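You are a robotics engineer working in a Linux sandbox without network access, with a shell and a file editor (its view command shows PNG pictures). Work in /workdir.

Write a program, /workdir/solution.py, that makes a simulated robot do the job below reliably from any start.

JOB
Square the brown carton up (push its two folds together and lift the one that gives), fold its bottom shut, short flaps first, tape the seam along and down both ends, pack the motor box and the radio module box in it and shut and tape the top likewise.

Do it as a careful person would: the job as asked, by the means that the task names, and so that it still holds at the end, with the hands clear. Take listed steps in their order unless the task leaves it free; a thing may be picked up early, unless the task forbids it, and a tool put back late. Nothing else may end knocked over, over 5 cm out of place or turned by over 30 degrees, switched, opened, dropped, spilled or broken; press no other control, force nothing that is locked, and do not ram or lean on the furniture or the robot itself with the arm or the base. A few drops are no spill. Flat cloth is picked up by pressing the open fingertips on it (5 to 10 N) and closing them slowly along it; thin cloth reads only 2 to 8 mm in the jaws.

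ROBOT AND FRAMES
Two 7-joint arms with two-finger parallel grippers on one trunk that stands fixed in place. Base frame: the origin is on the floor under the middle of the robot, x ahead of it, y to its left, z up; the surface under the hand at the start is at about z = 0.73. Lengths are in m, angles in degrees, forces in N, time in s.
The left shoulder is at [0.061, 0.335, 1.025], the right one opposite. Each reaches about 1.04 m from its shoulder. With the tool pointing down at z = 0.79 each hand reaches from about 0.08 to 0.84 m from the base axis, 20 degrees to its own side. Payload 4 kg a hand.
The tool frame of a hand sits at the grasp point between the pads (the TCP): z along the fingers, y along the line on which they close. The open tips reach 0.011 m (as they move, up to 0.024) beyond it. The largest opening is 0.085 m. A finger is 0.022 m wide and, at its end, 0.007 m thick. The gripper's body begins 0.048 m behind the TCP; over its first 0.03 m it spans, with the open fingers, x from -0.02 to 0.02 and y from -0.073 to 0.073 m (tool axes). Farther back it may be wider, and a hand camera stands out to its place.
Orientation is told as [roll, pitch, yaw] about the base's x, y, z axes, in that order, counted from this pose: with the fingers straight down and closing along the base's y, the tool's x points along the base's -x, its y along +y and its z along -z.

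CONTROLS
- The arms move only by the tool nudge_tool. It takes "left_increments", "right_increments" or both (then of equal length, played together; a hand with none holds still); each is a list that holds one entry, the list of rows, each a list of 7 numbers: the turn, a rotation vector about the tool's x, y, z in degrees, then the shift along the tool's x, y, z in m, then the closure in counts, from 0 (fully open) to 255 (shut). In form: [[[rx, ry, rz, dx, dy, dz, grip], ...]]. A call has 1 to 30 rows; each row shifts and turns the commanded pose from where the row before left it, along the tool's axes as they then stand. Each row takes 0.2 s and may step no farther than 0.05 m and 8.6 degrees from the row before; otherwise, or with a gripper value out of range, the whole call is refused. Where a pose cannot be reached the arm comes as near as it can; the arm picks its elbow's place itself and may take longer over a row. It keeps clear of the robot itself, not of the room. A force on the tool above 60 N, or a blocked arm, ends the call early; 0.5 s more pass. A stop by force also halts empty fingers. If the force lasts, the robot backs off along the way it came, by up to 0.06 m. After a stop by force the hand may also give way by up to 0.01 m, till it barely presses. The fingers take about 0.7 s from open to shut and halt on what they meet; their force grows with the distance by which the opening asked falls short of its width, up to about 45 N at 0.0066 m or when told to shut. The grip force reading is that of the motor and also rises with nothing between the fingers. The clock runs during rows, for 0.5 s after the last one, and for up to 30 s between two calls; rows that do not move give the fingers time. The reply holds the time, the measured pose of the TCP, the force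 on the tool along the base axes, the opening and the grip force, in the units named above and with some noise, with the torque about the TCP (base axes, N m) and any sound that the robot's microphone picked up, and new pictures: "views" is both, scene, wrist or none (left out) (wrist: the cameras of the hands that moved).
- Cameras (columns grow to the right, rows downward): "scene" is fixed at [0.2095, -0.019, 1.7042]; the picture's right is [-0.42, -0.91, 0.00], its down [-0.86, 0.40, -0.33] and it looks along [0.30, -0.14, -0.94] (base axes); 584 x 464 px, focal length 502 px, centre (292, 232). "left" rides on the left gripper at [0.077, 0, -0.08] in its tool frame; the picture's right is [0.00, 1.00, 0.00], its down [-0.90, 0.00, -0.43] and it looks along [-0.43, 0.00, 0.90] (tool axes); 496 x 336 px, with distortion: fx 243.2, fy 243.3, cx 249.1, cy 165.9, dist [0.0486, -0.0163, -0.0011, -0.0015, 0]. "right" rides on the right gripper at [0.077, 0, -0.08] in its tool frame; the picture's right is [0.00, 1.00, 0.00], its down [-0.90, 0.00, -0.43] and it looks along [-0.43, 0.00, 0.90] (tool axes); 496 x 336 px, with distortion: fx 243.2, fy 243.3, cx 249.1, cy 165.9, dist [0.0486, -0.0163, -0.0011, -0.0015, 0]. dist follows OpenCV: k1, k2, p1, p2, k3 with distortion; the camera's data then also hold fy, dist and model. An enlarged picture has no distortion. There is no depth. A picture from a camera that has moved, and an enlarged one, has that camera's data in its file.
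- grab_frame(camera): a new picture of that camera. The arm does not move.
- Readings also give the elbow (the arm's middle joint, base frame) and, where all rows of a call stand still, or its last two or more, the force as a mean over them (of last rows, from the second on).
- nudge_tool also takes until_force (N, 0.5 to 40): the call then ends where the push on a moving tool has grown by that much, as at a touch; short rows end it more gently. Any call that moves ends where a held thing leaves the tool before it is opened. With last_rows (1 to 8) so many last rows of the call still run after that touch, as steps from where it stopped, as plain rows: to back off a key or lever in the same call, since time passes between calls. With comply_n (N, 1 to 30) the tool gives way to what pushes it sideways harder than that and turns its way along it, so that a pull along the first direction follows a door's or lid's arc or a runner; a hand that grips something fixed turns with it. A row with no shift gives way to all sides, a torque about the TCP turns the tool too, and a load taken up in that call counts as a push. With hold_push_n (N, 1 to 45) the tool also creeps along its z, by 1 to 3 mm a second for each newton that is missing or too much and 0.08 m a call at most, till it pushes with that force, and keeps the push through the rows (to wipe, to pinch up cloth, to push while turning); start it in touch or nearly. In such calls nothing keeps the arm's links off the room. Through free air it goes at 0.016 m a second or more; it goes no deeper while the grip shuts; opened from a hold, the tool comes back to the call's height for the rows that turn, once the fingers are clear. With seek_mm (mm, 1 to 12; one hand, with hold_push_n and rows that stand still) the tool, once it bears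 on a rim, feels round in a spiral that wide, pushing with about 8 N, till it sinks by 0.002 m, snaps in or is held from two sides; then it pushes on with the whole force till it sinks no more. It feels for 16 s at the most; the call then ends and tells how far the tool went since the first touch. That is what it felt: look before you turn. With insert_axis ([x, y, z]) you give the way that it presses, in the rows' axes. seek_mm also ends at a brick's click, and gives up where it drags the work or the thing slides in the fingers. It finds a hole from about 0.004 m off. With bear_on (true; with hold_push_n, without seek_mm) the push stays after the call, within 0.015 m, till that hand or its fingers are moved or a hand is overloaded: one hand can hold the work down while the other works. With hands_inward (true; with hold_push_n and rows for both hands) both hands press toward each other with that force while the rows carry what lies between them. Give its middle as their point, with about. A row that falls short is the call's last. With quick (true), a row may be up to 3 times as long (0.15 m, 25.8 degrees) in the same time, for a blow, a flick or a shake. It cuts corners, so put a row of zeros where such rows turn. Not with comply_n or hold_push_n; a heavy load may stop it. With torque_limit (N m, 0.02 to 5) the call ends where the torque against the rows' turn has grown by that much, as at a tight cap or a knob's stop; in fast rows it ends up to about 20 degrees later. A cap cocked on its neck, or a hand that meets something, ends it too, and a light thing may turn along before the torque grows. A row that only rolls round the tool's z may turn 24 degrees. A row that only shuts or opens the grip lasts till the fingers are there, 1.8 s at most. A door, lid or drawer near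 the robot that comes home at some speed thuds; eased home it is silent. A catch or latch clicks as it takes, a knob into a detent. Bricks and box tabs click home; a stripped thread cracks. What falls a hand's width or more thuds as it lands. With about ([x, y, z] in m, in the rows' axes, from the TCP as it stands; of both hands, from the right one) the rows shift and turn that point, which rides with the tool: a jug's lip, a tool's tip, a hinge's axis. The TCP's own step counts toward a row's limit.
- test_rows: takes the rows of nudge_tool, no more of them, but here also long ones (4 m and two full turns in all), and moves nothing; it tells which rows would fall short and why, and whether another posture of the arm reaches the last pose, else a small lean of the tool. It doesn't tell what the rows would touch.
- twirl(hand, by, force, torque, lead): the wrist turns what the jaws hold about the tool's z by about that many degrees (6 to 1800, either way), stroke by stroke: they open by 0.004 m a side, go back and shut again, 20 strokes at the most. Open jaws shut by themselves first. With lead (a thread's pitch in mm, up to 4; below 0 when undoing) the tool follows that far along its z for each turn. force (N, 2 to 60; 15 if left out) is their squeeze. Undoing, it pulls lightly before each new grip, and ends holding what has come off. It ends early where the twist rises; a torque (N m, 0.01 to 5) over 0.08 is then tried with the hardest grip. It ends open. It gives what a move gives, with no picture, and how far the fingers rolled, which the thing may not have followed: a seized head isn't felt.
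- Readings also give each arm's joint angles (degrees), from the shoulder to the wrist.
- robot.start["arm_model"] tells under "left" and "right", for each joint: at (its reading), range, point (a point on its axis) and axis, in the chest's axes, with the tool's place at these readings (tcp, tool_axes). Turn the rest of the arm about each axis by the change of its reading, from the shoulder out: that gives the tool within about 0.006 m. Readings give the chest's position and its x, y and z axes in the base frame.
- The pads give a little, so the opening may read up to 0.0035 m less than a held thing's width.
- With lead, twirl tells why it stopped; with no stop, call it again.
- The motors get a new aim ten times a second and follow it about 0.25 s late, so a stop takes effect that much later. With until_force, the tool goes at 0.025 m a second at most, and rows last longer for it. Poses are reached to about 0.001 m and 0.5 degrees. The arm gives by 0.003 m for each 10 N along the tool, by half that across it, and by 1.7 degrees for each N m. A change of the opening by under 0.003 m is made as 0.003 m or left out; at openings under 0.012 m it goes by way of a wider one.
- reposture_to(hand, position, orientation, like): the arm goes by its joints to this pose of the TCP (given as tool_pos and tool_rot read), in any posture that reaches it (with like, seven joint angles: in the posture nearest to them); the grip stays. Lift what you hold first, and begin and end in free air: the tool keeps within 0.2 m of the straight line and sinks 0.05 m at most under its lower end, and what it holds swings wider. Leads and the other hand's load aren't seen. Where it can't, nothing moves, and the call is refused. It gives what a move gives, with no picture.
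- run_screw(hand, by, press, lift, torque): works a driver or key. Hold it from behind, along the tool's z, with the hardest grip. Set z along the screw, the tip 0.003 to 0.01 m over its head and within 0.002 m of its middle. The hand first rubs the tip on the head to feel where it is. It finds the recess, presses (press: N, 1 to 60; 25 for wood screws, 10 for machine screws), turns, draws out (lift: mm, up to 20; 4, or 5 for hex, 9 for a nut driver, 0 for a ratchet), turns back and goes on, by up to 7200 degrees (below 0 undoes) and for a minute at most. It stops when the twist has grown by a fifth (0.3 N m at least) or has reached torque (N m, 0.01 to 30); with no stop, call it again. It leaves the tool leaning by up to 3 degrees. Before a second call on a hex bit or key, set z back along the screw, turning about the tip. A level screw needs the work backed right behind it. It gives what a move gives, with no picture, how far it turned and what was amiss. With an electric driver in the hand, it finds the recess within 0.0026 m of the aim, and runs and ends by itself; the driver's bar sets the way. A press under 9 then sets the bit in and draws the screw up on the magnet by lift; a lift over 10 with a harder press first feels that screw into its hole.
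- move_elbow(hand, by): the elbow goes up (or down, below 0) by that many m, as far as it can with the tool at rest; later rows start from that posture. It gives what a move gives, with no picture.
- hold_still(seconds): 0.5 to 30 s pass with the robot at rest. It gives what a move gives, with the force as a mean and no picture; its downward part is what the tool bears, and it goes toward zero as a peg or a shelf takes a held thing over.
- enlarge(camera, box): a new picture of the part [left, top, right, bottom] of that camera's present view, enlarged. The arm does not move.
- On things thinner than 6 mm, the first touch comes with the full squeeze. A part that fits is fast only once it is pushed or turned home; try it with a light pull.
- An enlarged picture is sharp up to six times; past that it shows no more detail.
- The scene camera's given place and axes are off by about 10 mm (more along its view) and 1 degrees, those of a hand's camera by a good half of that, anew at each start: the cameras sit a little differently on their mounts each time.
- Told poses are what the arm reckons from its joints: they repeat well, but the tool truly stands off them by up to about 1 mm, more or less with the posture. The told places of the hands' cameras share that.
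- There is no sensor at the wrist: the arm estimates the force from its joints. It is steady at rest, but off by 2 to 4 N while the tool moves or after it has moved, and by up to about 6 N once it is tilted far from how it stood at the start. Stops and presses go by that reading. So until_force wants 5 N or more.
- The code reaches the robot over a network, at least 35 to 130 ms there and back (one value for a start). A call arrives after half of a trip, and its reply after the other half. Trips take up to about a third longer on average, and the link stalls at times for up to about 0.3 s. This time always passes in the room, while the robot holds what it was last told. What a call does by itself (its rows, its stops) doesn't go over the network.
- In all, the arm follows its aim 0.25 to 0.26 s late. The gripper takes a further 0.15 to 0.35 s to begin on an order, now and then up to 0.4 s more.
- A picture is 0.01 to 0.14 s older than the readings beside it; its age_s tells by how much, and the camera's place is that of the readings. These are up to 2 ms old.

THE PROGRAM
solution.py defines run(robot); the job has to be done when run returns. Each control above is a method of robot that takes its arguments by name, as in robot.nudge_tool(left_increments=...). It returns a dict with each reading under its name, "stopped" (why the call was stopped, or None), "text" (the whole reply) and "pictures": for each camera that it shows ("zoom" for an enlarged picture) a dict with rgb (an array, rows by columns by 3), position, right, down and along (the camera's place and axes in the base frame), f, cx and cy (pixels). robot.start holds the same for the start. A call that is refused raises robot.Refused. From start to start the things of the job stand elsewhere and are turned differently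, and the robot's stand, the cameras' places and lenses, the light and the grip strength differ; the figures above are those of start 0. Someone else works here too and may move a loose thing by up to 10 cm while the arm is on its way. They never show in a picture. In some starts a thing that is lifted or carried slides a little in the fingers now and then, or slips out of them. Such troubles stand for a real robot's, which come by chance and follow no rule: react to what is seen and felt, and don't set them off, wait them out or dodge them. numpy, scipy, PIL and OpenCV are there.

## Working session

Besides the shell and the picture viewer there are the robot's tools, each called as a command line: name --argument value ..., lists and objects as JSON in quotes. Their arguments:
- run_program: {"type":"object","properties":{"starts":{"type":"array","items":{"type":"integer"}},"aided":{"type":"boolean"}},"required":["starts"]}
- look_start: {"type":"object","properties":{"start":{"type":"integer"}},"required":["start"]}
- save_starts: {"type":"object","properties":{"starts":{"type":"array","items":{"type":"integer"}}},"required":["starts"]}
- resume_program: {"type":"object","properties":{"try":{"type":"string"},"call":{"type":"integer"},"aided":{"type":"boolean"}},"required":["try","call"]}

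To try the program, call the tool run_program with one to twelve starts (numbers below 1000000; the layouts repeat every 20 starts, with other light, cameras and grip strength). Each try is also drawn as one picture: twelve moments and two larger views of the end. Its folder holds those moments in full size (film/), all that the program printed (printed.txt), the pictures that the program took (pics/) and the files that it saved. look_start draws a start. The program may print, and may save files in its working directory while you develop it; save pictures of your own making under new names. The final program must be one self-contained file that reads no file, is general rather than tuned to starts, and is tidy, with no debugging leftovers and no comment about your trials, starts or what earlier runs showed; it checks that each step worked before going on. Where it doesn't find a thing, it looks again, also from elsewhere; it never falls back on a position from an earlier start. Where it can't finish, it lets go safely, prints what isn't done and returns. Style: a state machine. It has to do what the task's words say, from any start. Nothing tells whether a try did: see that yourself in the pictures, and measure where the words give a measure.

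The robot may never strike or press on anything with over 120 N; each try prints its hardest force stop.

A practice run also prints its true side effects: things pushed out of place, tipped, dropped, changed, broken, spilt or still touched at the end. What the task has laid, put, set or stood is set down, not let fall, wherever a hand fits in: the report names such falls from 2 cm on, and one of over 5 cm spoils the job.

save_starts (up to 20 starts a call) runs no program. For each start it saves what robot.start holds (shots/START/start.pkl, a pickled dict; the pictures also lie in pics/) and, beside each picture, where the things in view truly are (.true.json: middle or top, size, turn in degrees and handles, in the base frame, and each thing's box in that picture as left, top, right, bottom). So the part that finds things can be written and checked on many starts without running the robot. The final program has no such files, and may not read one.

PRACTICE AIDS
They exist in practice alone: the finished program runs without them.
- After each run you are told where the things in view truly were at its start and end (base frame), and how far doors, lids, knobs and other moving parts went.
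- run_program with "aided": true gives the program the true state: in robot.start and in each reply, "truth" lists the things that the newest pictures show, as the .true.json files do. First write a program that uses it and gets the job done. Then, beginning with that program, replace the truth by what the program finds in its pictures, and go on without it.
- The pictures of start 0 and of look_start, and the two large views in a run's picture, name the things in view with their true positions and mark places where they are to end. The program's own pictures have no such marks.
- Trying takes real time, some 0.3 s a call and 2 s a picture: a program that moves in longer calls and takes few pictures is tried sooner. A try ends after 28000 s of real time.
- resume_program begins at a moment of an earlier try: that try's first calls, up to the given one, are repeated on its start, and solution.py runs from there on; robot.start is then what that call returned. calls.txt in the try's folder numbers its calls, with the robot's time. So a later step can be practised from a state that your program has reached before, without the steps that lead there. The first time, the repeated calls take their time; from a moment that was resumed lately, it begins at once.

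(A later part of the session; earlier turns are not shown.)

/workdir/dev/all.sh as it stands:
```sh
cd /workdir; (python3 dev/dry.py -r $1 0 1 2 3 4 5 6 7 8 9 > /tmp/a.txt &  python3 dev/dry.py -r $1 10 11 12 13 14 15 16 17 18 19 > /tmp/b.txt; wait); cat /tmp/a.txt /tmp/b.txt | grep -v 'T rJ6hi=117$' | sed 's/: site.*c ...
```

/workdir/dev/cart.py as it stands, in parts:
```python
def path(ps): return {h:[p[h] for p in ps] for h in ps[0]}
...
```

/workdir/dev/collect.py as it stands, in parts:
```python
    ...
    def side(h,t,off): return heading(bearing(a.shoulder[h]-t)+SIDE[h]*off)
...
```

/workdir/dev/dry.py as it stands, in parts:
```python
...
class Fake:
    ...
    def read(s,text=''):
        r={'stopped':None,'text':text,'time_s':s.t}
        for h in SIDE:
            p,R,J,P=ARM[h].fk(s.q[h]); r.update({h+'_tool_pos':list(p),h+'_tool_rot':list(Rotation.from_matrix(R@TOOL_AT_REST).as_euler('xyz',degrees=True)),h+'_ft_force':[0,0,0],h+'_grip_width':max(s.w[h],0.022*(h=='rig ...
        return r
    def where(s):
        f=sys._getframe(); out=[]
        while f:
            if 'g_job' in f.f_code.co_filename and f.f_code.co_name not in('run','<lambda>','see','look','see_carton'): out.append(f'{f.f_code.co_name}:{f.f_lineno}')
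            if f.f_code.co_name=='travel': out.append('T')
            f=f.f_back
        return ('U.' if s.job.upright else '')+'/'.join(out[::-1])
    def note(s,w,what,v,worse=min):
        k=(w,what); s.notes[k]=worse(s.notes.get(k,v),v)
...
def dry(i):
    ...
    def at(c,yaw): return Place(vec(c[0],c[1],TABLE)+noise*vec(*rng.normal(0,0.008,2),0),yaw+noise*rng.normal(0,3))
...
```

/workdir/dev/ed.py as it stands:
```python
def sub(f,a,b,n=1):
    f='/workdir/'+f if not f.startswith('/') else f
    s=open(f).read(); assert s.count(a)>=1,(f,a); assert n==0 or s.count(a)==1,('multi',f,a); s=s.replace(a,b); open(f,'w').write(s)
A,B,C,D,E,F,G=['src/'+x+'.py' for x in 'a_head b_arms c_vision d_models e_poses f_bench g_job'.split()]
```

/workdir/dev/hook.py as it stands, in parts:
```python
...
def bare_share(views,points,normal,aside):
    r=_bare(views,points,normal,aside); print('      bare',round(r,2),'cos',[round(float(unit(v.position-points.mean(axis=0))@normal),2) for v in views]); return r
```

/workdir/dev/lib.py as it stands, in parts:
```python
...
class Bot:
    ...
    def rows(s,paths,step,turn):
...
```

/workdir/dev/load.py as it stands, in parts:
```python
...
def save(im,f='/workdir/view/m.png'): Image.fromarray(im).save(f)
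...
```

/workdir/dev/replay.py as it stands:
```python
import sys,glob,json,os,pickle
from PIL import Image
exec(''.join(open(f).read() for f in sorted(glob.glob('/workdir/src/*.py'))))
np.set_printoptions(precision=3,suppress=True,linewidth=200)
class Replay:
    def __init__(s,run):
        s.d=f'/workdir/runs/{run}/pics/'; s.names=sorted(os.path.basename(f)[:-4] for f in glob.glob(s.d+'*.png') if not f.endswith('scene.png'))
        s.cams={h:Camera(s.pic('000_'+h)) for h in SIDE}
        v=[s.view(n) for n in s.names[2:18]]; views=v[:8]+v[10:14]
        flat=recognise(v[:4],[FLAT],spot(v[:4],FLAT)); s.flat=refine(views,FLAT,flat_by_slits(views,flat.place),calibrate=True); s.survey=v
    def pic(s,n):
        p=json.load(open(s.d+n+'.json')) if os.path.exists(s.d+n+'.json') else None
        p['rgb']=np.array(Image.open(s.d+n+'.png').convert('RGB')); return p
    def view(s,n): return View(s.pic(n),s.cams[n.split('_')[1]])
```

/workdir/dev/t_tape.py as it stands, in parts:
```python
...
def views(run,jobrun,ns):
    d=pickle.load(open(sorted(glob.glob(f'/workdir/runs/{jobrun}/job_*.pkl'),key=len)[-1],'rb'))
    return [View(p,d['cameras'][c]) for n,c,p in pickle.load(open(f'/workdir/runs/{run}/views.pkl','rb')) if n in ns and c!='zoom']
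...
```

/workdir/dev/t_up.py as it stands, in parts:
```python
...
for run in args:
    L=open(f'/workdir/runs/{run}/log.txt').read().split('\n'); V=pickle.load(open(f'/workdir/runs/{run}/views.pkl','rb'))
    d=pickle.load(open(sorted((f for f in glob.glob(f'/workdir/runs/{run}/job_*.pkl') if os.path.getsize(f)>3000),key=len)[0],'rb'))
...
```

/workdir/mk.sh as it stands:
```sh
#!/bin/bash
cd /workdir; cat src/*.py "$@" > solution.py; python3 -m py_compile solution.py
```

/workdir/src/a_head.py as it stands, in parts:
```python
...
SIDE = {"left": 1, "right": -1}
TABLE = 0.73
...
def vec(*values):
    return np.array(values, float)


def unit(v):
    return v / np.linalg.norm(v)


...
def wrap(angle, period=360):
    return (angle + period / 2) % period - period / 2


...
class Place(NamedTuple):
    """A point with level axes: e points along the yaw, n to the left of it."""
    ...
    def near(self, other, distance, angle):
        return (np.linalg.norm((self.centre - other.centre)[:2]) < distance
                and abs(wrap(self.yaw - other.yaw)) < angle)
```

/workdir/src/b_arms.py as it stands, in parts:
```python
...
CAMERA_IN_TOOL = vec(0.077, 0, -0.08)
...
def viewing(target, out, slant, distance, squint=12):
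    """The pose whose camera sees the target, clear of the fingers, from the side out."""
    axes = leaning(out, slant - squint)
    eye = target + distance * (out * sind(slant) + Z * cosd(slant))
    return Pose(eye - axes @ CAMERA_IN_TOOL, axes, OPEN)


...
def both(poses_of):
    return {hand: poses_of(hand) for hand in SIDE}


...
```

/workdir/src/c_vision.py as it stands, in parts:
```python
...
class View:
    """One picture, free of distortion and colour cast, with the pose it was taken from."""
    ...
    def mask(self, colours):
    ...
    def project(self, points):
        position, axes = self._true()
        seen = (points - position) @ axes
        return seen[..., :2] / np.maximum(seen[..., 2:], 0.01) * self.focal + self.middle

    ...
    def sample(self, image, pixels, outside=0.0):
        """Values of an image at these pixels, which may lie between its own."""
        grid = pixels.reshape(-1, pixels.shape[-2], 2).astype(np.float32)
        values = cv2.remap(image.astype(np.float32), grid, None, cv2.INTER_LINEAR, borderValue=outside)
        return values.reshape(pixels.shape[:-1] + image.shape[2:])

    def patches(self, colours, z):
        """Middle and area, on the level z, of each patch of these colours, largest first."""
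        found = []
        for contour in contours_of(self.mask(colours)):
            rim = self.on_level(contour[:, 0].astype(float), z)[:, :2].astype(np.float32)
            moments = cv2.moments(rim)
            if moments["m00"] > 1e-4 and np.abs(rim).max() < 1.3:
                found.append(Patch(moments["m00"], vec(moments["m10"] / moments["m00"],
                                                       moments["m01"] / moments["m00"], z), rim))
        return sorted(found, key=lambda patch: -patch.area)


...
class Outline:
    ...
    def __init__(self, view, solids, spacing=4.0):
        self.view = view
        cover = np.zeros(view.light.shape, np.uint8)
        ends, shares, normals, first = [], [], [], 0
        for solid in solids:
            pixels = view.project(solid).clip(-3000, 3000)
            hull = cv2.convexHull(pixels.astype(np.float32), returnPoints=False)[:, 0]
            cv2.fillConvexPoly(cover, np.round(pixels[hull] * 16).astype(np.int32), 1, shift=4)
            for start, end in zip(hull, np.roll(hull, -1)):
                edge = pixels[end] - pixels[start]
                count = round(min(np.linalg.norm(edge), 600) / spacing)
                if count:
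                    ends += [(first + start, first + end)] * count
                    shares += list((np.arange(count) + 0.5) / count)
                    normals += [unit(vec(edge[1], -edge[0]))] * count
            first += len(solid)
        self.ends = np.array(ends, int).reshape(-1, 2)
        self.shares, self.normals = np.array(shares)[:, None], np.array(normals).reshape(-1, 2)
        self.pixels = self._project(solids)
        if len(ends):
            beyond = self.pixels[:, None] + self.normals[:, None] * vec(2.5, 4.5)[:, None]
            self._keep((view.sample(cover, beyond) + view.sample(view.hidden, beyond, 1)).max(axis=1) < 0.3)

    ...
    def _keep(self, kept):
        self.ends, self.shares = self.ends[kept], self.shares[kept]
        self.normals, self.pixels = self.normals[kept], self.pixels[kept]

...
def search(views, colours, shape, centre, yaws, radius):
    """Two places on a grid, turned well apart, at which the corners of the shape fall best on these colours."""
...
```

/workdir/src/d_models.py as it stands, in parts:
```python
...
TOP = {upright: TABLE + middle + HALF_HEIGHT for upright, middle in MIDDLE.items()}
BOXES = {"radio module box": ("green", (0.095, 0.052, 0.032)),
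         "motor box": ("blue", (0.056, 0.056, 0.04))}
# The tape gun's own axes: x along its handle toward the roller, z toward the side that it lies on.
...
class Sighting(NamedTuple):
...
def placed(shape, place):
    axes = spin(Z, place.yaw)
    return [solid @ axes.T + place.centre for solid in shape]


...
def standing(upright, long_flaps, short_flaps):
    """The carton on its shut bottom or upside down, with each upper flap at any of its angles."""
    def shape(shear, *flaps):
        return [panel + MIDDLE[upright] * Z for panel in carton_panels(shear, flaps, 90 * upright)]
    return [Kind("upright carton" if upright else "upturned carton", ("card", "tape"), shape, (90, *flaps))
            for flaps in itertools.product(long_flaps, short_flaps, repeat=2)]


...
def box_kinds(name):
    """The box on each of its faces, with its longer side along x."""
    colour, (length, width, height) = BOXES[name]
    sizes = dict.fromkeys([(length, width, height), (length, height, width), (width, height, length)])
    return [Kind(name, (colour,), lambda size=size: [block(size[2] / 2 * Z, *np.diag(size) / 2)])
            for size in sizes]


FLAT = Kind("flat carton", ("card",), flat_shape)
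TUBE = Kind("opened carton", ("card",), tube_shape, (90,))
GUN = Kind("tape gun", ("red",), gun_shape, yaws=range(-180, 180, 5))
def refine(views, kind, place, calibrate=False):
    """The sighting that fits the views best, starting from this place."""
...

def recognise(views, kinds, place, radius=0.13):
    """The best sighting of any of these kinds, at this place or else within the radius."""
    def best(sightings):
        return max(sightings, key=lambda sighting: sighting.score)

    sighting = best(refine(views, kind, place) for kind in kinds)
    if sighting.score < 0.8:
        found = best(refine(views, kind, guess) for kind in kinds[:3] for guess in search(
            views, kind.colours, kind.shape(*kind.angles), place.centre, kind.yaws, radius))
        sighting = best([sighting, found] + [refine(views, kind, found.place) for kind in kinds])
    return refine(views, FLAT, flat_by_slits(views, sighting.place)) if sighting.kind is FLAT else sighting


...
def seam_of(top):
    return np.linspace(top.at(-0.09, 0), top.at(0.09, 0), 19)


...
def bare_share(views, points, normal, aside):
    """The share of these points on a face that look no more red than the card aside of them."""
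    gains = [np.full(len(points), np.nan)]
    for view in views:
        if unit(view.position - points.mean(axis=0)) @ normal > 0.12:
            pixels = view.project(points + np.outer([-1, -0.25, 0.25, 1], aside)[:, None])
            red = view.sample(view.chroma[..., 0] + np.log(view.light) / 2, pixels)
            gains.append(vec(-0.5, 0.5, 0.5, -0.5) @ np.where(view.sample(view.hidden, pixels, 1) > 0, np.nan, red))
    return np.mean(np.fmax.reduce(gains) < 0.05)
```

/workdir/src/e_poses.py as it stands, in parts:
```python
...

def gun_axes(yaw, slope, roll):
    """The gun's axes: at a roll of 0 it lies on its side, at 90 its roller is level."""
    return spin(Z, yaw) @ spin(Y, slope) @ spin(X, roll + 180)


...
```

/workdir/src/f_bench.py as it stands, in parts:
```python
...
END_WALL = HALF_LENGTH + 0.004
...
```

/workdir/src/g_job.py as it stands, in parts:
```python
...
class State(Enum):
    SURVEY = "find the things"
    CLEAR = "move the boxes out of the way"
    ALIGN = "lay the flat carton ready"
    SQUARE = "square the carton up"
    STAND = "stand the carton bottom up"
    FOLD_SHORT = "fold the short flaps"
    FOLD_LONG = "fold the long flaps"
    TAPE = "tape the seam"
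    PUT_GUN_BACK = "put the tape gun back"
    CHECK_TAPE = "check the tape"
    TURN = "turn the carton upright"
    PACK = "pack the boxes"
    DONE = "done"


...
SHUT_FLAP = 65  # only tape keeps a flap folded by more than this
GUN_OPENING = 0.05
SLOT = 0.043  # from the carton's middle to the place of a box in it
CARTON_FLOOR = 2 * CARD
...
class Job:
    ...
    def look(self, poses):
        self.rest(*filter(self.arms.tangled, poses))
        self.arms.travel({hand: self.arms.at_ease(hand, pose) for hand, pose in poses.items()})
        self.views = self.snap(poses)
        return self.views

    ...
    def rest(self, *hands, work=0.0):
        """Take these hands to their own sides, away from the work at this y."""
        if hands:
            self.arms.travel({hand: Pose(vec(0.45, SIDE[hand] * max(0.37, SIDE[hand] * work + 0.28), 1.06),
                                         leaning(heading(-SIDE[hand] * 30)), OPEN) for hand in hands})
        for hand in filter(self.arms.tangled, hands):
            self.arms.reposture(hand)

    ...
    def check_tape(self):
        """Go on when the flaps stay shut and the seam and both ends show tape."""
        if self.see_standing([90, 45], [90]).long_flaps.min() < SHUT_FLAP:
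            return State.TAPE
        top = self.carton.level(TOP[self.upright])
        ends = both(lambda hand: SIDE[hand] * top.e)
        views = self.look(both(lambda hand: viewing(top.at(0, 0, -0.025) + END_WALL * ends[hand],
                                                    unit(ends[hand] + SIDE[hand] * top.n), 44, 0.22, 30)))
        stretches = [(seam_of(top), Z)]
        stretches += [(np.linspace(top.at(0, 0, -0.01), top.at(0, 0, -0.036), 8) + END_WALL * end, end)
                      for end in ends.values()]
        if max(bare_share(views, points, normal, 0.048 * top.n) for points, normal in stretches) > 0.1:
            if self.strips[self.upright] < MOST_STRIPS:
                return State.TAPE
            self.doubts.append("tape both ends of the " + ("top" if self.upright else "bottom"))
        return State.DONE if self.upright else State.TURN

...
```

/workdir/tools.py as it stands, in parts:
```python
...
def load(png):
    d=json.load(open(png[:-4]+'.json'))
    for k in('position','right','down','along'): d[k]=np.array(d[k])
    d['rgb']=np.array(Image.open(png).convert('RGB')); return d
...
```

```bash
cd /workdir && cat > dev/t_short.py <<'E'
exec(open('/workdir/dev/replay.py').read())
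import types,re
_m=types.ModuleType('sol'); sys.modules['sol']=_m
for _c in (Place,Camera,Bench,Pose,Seat): setattr(_m,_c.__name__,_c)
def cases(run,states):
    L=pickle.load(open(f'/workdir/runs/{run}/views.pkl','rb'))
    for f in sorted(glob.glob(f'/workdir/runs/{run}/job_*.pkl'),key=lambda f:int(re.search(r'job_(\d+)',f)[1])):
        n=int(re.search(r'job_(\d+)',f)[1]); d=pickle.load(open(f,'rb'))
        if d['state'] in states:
            ps=[x for x in L if x[0]>n][:2]; yield n,d,[View(p,d['cameras'][c]) for _,c,p in ps]
def cover(view,solids):
    c=np.zeros(view.light.shape,np.uint8)
    for s in solids: cv2.fillConvexPoly(c,cv2.convexHull(np.round(view.project(s)).astype(np.int32)),1)
    return c
if __name__=='__main__':
  for run in sys.argv[1:]:
    for n,d,v in cases(run,('fold_short','fold_long')):
        up=d['upright']; t=60*(d['state']=='fold_long'); ks={(k.angles[2],k.angles[4]):k for k in standing(up,[0],[60,0])}
        s=refine(v,ks[t,t],d['carton']); o=[]
        for alt in ((60-t,t),(t,60-t)):
            a=refine(v,ks[alt],s.place); area=card=0
            for view in v:
                A,B=(cover(view,placed(s.kind.shape(s.angles[0],s.angles[1],x[0],s.angles[3],x[1]),s.place)) for x in ((t,t),alt))
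                x=cv2.erode(A^B,np.ones((3,3)))&(1-view.hidden); area+=x.sum(); card+=(x&view.mask(('card',))).sum()
            o.append(f'd={s.score-a.score:+.2f} xor {area} card {card/max(area,1):.2f}')
        print(run[4:],n,'U' if up else '-',t,f'{s.score:.2f}',*o,sep=' | ')
E
python3 dev/t_short.py 089_start47 089_start49 089_start53 089_start56
```

```text
start47 | 164 | - | 0 | 0.79 | d=+0.01 xor 585 card 0.31 | d=+0.08 xor 3288 card 0.96
start47 | 181 | - | 60 | 0.88 | d=+0.04 xor 1070 card 0.01 | d=-0.00 xor 3369 card 0.00
start47 | 451 | U | 0 | 0.87 | d=+0.08 xor 722 card 0.65 | d=+0.10 xor 3457 card 0.96
start47 | 468 | U | 60 | 0.90 | d=+0.03 xor 767 card 0.00 | d=+0.09 xor 3566 card 0.00
start49 | 165 | - | 0 | 0.87 | d=+0.11 xor 1146 card 0.94 | d=+0.10 xor 2726 card 0.97
start49 | 183 | - | 60 | 0.78 | d=+0.04 xor 1030 card 0.02 | d=-0.01 xor 2892 card 0.00
start49 | 191 | - | 0 | 0.78 | d=-0.01 xor 893 card 0.02 | d=-0.00 xor 2539 card 0.00
start49 | 209 | - | 60 | 0.82 | d=+0.04 xor 875 card 0.01 | d=+0.00 xor 2733 card 0.00
start49 | 217 | - | 0 | 0.76 | d=-0.03 xor 922 card 0.02 | d=+0.00 xor 2485 card 0.00
start49 | 234 | - | 60 | 0.80 | d=-0.00 xor 825 card 0.02 | d=+0.01 xor 2791 card 0.00
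start49 | 509 | U | 0 | 0.90 | d=+0.10 xor 982 card 0.89 | d=+0.12 xor 2985 card 0.98
start49 | 528 | U | 60 | 0.93 | d=+0.05 xor 973 card 0.00 | d=+0.07 xor 3095 card 0.00
start53 | 190 | - | 0 | 0.92 | d=+0.13 xor 1146 card 0.91 | d=+0.13 xor 3002 card 0.96
start53 | 207 | - | 60 | 0.81 | d=+0.00 xor 805 card 0.02 | d=+0.01 xor 3200 card 0.00
start53 | 504 | U | 0 | 0.93 | d=+0.10 xor 1047 card 0.91 | d=+0.14 xor 3082 card 0.97
start53 | 524 | U | 60 | 0.93 | d=+0.02 xor 957 card 0.00 | d=+0.09 xor 3143 card 0.00
start56 | 161 | - | 0 | 0.85 | d=+0.09 xor 1148 card 0.77 | d=+0.13 xor 3103 card 0.97
start56 | 179 | - | 60 | 0.88 | d=+0.05 xor 1018 card 0.08 | d=+0.07 xor 2933 card 0.00
start56 | 418 | U | 0 | 0.87 | d=+0.10 xor 935 card 0.68 | d=+0.13 xor 3290 card 0.99
start56 | 437 | U | 60 | 0.92 | d=+0.05 xor 951 card 0.00 | d=+0.09 xor 3331 card 0.00
```

```bash
cd /workdir && python3 - <<'E'
exec(open('/workdir/dev/ed.py').read())
sub(D,'''def recognise(views, kinds, place, radius=0.13):
    """The best sighting of any of these kinds, at this place or else within the radius."""
    def best(sightings):
        return max(sightings, key=lambda sighting: sighting.score)
''','''def overshoot(views, sighting):
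    """The share of the sighting's silhouette in which the views do not show its colours."""
    shown = np.concatenate([view.mask(sighting.kind.colours)[view.silhouette(sighting.solids) > view.hidden]
                            for view in views])
    return 1 - shown.sum() / max(len(shown), 1)


def recognise(views, kinds, place, radius=0.13):
    """The best sighting of any of these kinds, at this place or else within the radius."""
    def best(sightings):
        return max(sightings, key=lambda sighting: sighting.score - 3 * overshoot(views, sighting))
''')
sub(C,'''    def patches(self, colours, z):''','''    def silhouette(self, solids):
        cover = np.zeros(self.light.shape, np.uint8)
        for solid in solids:
            pixels = np.round(self.project(solid).clip(-3000, 3000) * 16).astype(np.int32)
            cv2.fillConvexPoly(cover, cv2.convexHull(pixels), 1, shift=4)
        return cover

    def patches(self, colours, z):''')
sub(C,'''        cover = np.zeros(view.light.shape, np.uint8)
        ends, shares''','''        ends, shares''')
sub(C,'''            cv2.fillConvexPoly(cover, np.round(pixels[hull] * 16).astype(np.int32), 1, shift=4)
''','')
sub(C,'''            self._keep((view.sample(cover, beyond) + view.sample(view.hidden, beyond, 1)).max(axis=1) < 0.3)''',
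'''            covered = view.sample(view.silhouette(solids), beyond) + view.sample(view.hidden, beyond, 1)
            self._keep(covered.max(axis=1) < 0.3)''')
E
cat > dev/t_rec.py <<'E'
exec(open('/workdir/dev/t_short.py').read().split("if __name__")[0])
import time
K={'align':lambda u:[FLAT],'square':lambda u:[FLAT,TUBE],'stand':lambda u:[TUBE,FLAT,*standing(False,[0],[0])],'fold_short':lambda u:standing(u,[0],[0,60]),'fold_long':lambda u:standing(u,[0,45],[60,0]),
'tape':lambda u:standing(u,[45,90,0],[70]),'check_tape':lambda u:standing(u,[90,45],[90]),'turn':lambda u:standing(False,[90],[90])+standing(True,[0],[0]),'pack':lambda u:standing(u,[0],[0])}
_o=overshoot
for run in sys.argv[1:]:
    for n,d,v in cases(run,K):
        ks=K[d['state']](d['upright']); overshoot=_o; t=time.time(); a=recognise(v,ks,d['carton']); t=time.time()-t; overshoot=lambda *a:0; b=recognise(v,ks,d['carton'])
        if a.kind.name!=b.kind.name or len(a.angles) and np.abs(a.angles-b.angles).max()>8 or not a.place.near(b.place,0.002,1) or a.score<0.75 or t>6:
            print(run[4:],n,d['state'],'new',a.kind.name[:8],a.angles.round(),round(a.score,2),round(_o(v,a),3),'old',b.kind.name[:8],b.angles.round(),round(b.score,2),round(_o(v,b),3),(1000*(a.place.centre-b.place.centre)[:2]).round(),round(t,1))
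E
(python3 dev/t_rec.py 089_start47 089_start48 089_start49 089_start51 > /tmp/a.txt 2>&1 & python3 dev/t_rec.py 089_start52 089_start53 089_start54 089_start56 > /tmp/b.txt 2>&1; wait); cat /tmp/a.txt /tmp/b.txt | cut -c1-200
```

```text
start49 183 fold_long new upturned [88. -2. 60. -0. 60.] 0.79 0.035 old upturned [88.  3. 60.  4. -0.] 0.8 0.08 [0. 0.] 9.9
start49 209 fold_long new upturned [88. -2. 60. -1. 60.] 0.82 0.041 old upturned [88.  3. 60.  4. -1.] 0.82 0.084 [0. 0.] 3.6
start49 234 fold_long new upturned [87. -2. 60.  0. 60.] 0.81 0.037 old upturned [87. -2. 60.  0. 60.] 0.81 0.037 [0. 0.] 9.5
```

```bash
cd /workdir && cat > dev/ends.py <<'E'
# ends.py scale run...  : the last check views of bottom and top tape, one row per run
import sys,glob,json,os
from PIL import Image,ImageDraw
sc=float(sys.argv[1]); rows=[]
for d in [x for a in sys.argv[2:] for x in sorted(glob.glob(f'/workdir/runs/{a}*'))]:
    found={}
    for f in sorted(glob.glob(d+'/pics/*.json')):
        j=json.load(open(f))
        if 'along' not in j or 'scene' in f: continue
        for k,z in (('b',1.033),('t',0.963)):
            if abs(j['position'][2]-z)<0.012 and abs(j['along'][2]+0.77)<0.05: found[k,f.split('_')[-1][0]]=f[:-5]+'.png'
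    rows.append((os.path.basename(d),[found.get((k,h)) for k in 'bt' for h in 'lr']))
w,h=int(330*sc),int(250*sc); per=2 if sc<0.6 else 1
im=Image.new('RGB',(4*w*per,h*-(-len(rows)//per)))
for i,(n,fs) in enumerate(rows):
    x0,y0=(i%per)*4*w,(i//per)*h
    for j,f in enumerate(fs):
        if f: im.paste(Image.open(f).convert('RGB').rotate(180).crop((83,86,413,336)).resize((w,h)),(x0+j*w,y0))
    ImageDraw.Draw(im).text((x0+2,y0+2),n[4:],fill='yellow')
im.save('/workdir/view/m.png'); print(im.size,[n for n,fs in rows if None in fs])
E
python3 dev/ends.py 0.55 090
cat > dev/t_rec2.py <<'E'
exec(open('/workdir/dev/t_short.py').read().split("if __name__")[0])
_o=overshoot; rng=np.random.default_rng(0); cnt=0
for run in sys.argv[1:]:
    L=pickle.load(open(f'/workdir/runs/{run}/views.pkl','rb')); d=pickle.load(open(sorted(glob.glob(f'/workdir/runs/{run}/job_*.pkl'),key=os.path.getmtime)[-1],'rb'))
    for m in re.finditer(r'\[(\d+)\] saw (motor box|radio module box|tape gun) \[ *(\S+) +(\S+?) *\] (\S+)',open(f'/workdir/runs/{run}/log.txt').read()):
        v=[View(p,d['cameras'][c]) for n,c,p in L if n==int(m[1])]; ks=[GUN] if m[2]=='tape gun' else box_kinds(m[2]); p=Place(vec(float(m[3]),float(m[4]),TABLE)+vec(*rng.normal(0,0.015,2),0),0); cnt+=1
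        overshoot=_o; a=recognise(v,ks,p); overshoot=lambda *a:0; b=recognise(v,ks,p)
        if a.kind is not b.kind or not a.place.near(b.place,0.002,360) or abs(wrap(a.place.yaw-b.place.yaw,90))>2 or _o(v,a)>0.1:
            print(run[4:],m[1],m[2],'new',ks.index(a.kind),round(a.score,2),round(_o(v,a),3),'old',ks.index(b.kind),round(b.score,2),round(_o(v,b),3),(1000*(a.place.centre-b.place.centre)[:2]).round(),round(a.place.yaw),round(b.place.yaw),m[5])
print(cnt)
E
(python3 dev/t_rec2.py 089_start47 089_start48 089_start49 089_start51 087_start38 087_start45 > /tmp/a.txt 2>&1 & python3 dev/t_rec2.py 089_start52 089_start53 089_start54 089_start56 087_start50 087_start43 > /tmp/b.txt 2>&1; wait); cat /tmp/a.txt /tmp/b.txt | cut -c1-200 | tail -30
```

```text
(1448, 685) ['090_start60', '090_start68']
start47 213 tape gun new 0 0.95 0.104 old 0 0.95 0.104 [0. 0.] -7 -7 -7.2
start47 500 tape gun new 0 0.93 0.101 old 0 0.93 0.101 [0. 0.] -8 -8 -8.1
start49 65 radio module box new 2 0.41 0.293 old 0 0.48 0.427 [-15.  -1.] 12 12 12.2
start49 86 motor box new 0 0.78 0.114 old 0 0.78 0.115 [-0. -0.] -92 -92 -2.3
start49 269 tape gun new 0 0.85 0.107 old 0 0.85 0.107 [0. 0.] 9 9 8.6
start49 349 tape gun new 0 0.85 0.102 old 0 0.85 0.102 [0. 0.] 9 9 8.8
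start49 561 tape gun new 0 0.83 0.102 old 0 0.83 0.102 [0. 0.] 9 9 8.9
start49 640 tape gun new 0 0.91 0.1 old 0 0.91 0.1 [0. 0.] 8 8 8.4
start51 225 tape gun new 0 0.97 0.105 old 0 0.97 0.105 [0. 0.] -17 -17 -16.7
start51 227 tape gun new 0 0.87 0.102 old 0 0.87 0.102 [0. 0.] -17 -17 -16.7
start51 308 tape gun new 0 0.96 0.106 old 0 0.96 0.106 [0. 0.] -17 -17 -17.3
start51 487 tape gun new 0 0.95 0.11 old 0 0.95 0.11 [0. 0.] -17 -17 -17.6
start45 112 radio module box new 0 0.68 0.128 old 0 0.68 0.128 [0. 0.] -9 -9 -8.7
start45 244 tape gun new 0 0.84 0.145 old 0 0.84 0.145 [0. 0.] 23 23 23.1
start45 246 tape gun new 0 0.86 0.112 old 0 0.86 0.112 [0. 0.] 23 23 23.4
start45 321 tape gun new 0 0.85 0.11 old 0 0.85 0.11 [0. 0.] 23 23 23.5
start45 496 tape gun new 0 0.81 0.105 old 0 0.81 0.105 [0. 0.] 23 23 23.4
start45 574 tape gun new 0 0.91 0.108 old 0 0.91 0.108 [0. 0.] 24 24 23.6
92
start52 236 tape gun new 0 0.91 0.108 old 0 0.91 0.108 [0. 0.] 15 15 15.3
start54 219 tape gun new 0 0.93 0.102 old 0 0.93 0.102 [0. 0.] -16 -16 -16.4
84
```

View /workdir/view/m.png

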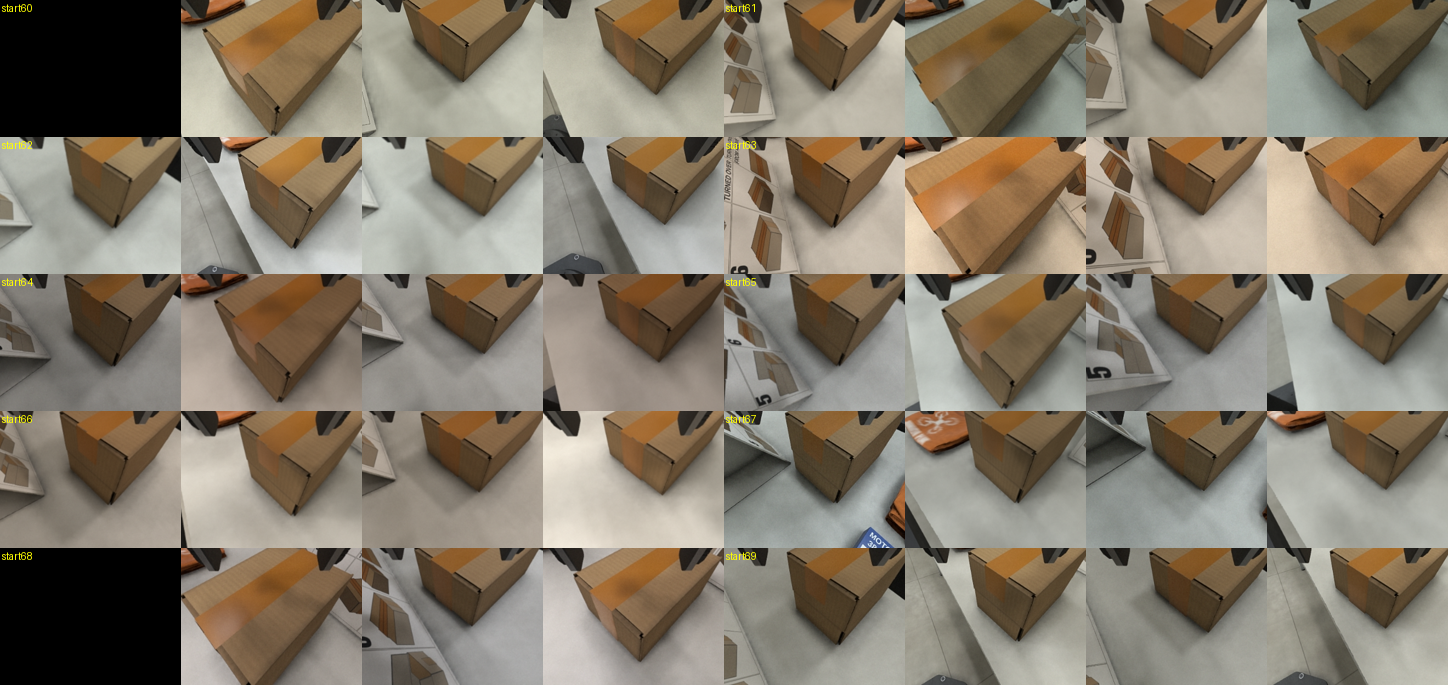

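```bash
cd /workdir && python3 - <<'E'
exec(open('/workdir/dev/ed.py').read())
sub(G,'''        ends = both(lambda hand: SIDE[hand] * top.e)
        views = self.look(both(lambda hand: viewing(top.at(0, 0, -0.025) + END_WALL * ends[hand],
                                                    unit(ends[hand] + SIDE[hand] * top.n), 44, 0.22, 30)))
        stretches = [(seam_of(top), Z)]
        stretches += [(np.linspace(top.at(0, 0, -0.01), top.at(0, 0, -0.036), 8) + END_WALL * end, end)
                      for end in ends.values()]
        if max(bare_share(views, points, normal, 0.048 * top.n) for points, normal in stretches) > 0.1:
''','''        leg = np.linspace(top.at(0, 0, -0.01), top.at(0, 0, -0.036), 8)
        stretches = [(seam_of(top), Z)] + [(leg + END_WALL * end, end) for end in (top.e, -top.e)]
        views = []
        for end in (top.e, -top.e):
            views += self.look(both(lambda hand: corner_viewing(top, SIDE[hand] * end, SIDE[hand] * top.n)))
            bare = vec(*(bare_share(views, points, normal, 0.048 * top.n) for points, normal in stretches))
            if np.all(bare <= BARE):
                break
        if np.any(bare > BARE):
''')
sub(G,'''GUN_OPENING = 0.05
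''','''BARE = 0.1  # the share of a taped stretch that may look bare
GUN_OPENING = 0.05
''')
sub(D,'''    """The share of these points on a face that look no more red than the card aside of them."""
    gains = [np.full(len(points), np.nan)]
''','''    """The share of these points on a face that look no more red than the card aside of them; nan if unseen."""
    gains = []
''')
sub(D,'''    return np.mean(np.fmax.reduce(gains) < 0.05)''','''    return np.mean(np.fmax.reduce(gains) < 0.05) if gains else math.nan''')
sub(E,'''def gun_axes(yaw''','''def corner_viewing(top, end, side):
    """A look at the top and at one end wall, over the corner between that end and a side."""
    return viewing(top.at(0, 0, -0.025) + END_WALL * end, unit(end + side), 44, 0.22, 30)


def gun_axes(yaw''')
E
sed -n 111,152p dev/dry.py | grep -n "bare" | cut -c1-250
```

```text
2:    global seat_of_gun,contents,recognise,refine,spot,still_there,flat_by_slits,bare_share,Bench,shows_tape
27:    spot=lambda views,kind: Place(P[kind.name].at(0.035,0.017),P[kind.name].yaw) if kind is GUN else P[kind.name]; still_there=lambda *a: True; flat_by_slits=lambda v,p: p; bare_share=lambda *a: 0.0
```

```bash
cd /workdir && grep -n "snap" dev/dry.py | cut -c1-300; python3 - <<'E'
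exec(open('/workdir/dev/ed.py').read())
sub('dev/dry.py',"bare_share=lambda *a: 0.0","bare_share=lambda views,points,normal,aside: 0.0 if any(unit(v-points.mean(axis=0))@normal>0.2 for v in views) else (rb.note(rb.where(),'unseen',len(views),max),math.nan)[1]")
E
```

```text
126:    job.snap=lambda hands=SIDE: [None for h in hands]
```

```bash
cd /workdir && python3 - <<'E'
exec(open('/workdir/dev/ed.py').read())
sub('dev/dry.py',"job.snap=lambda hands=SIDE: [None for h in hands]","job.snap=lambda hands=SIDE: [rb.cmd[h][0]+rb.cmd[h][1]@CAMERA_IN_TOOL for h in hands]")
E
bash dev/all.sh 5 | grep "check_tape\|==\|turn:\|Error" | tr '\n' ' ' | sed 's/== /\n/g' | sed 's/  */ /g' | cut -c1-400
```

```text
0 check_tape:545/<genexpr>:545 unseen=2 
1 check_tape:545/<genexpr>:545 unseen=2 check_tape:544/T arms=14 U.check_tape:545/<genexpr>:545 unseen=2 U.check_tape:544/T arms=6 
2 
3 check_tape:545/<genexpr>:545 unseen=2 check_tape:544/T arms=4 
4 check_tape:545/<genexpr>:545 unseen=2 check_tape:544/T arms=3 
5 check_tape:545/<genexpr>:545 unseen=2 check_tape:544/T arms=5 
6 
7 turn:559/carry_carton:198 lleaf/cloth=2 turn:559/carry_carton:200 lleaf/cloth=2 
8 check_tape:545/<genexpr>:545 unseen=2 check_tape:544/T arms=5 U.check_tape:545/<genexpr>:545 unseen=2 U.check_tape:544/T arms=6 
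9 
10 
11 
12 
13 
14 
15 
16 
17 
18 check_tape:545/<genexpr>:545 unseen=2 check_tape:544/T arms=4 
19 
```

```bash
cd /workdir && python3 - <<'E'
exec(open('/workdir/dev/ed.py').read())
sub(G,'''            if np.all(bare <= BARE):
                break
''','''            if np.all(bare <= BARE):
                break
            self.rest(*SIDE, work=top.centre[1])
''')
E
bash dev/all.sh 5 | grep -v "rcarton=-14\|rJ6hi=117$" | tr '\n' ' ' | sed 's/== /\n/g' | sed 's/  */ /g' | sed 's/check_tape:545.<genexpr>:545//g' | cut -c1-330
```

```text
0  unseen=2 
1  unseen=2 U. unseen=2 
2 
3  unseen=2 
4  unseen=2 
5 tape:421/pick_gun:461/T rwall=60  unseen=2 U.tape:421/pick_gun:461/T rwall=60 
6 
7 tape:421/pick_gun:474/guide_gun:456 rwall=55 rleaf/cloth=-5 put_gun_back:427/return_gun:530/guide_gun:456 rleaf/cloth=-5 rwall=55 put_gun_back:427/return_gun:531/release:174 rwall=55 turn:560/carry_carton:198 lleaf/cloth=2 turn:560/carry_carton:200 lleaf/cloth=2 U.tape:421/pick_gun:474/guide_gun:456 rwall=55 rleaf/cloth=-8 U.p
8  unseen=2 U. unseen=2 
9 survey:283/T rJ7=168 
10 
11 
12 
13 
14 
15 
16 
17 
18  unseen=2 
19 
```

```bash
cd /workdir && python3 - <<'E'
exec(open('/workdir/dev/ed.py').read())
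sub(D,'''BOXES = {"radio module box": ("green", (0.095, 0.052, 0.032)),
         "motor box": ("blue", (0.056, 0.056, 0.04))}''','''BOXES = {"motor box": ("blue", (0.056, 0.056, 0.04)),
         "radio module box": ("green", (0.095, 0.052, 0.032))}''')
E
bash dev/all.sh 6 | grep "pack\|clear\|Error\|Trace" | sed 's/  */ /g' | head; ./mk.sh dev/hook.py; cat dev/sum.sh
```

```text
#!/bin/bash
cd /workdir
for d in runs/$1_*; do f=$d/log.txt; echo "${d#runs/}: tapes $(grep -c '^tape the seam' $f) | droop $(grep -E '\] seat' $f | sed -E 's/.*seat \[[^]]*\] *([-0-9.]+) roller.*/\1/' | tr '\n' ' ')| bare $(grep -oE 'bare [0-9.]+' $f | cut -c6- | tr '\n' ' ')|$(grep -h 'edge 0' $f | tail -1 | sed 's/cloth.*site/site/;s/.*leaflet//')"
grep -E "setback|stop:|not done|ABORT|Trace|Error|reposture|NUDGED|short by|      at " $f | grep -v "stop: the push\|stop: touch\|changed by as much as was asked; the commanded pose now lies" | cut -c1-${W:-130} | head -${N:-8}
grep -E "confirm" $f | awk '{n=split($NF,a,"/"); if((a[1]+10)/(a[2]+10)<0.8) print}' | head -4
done
```

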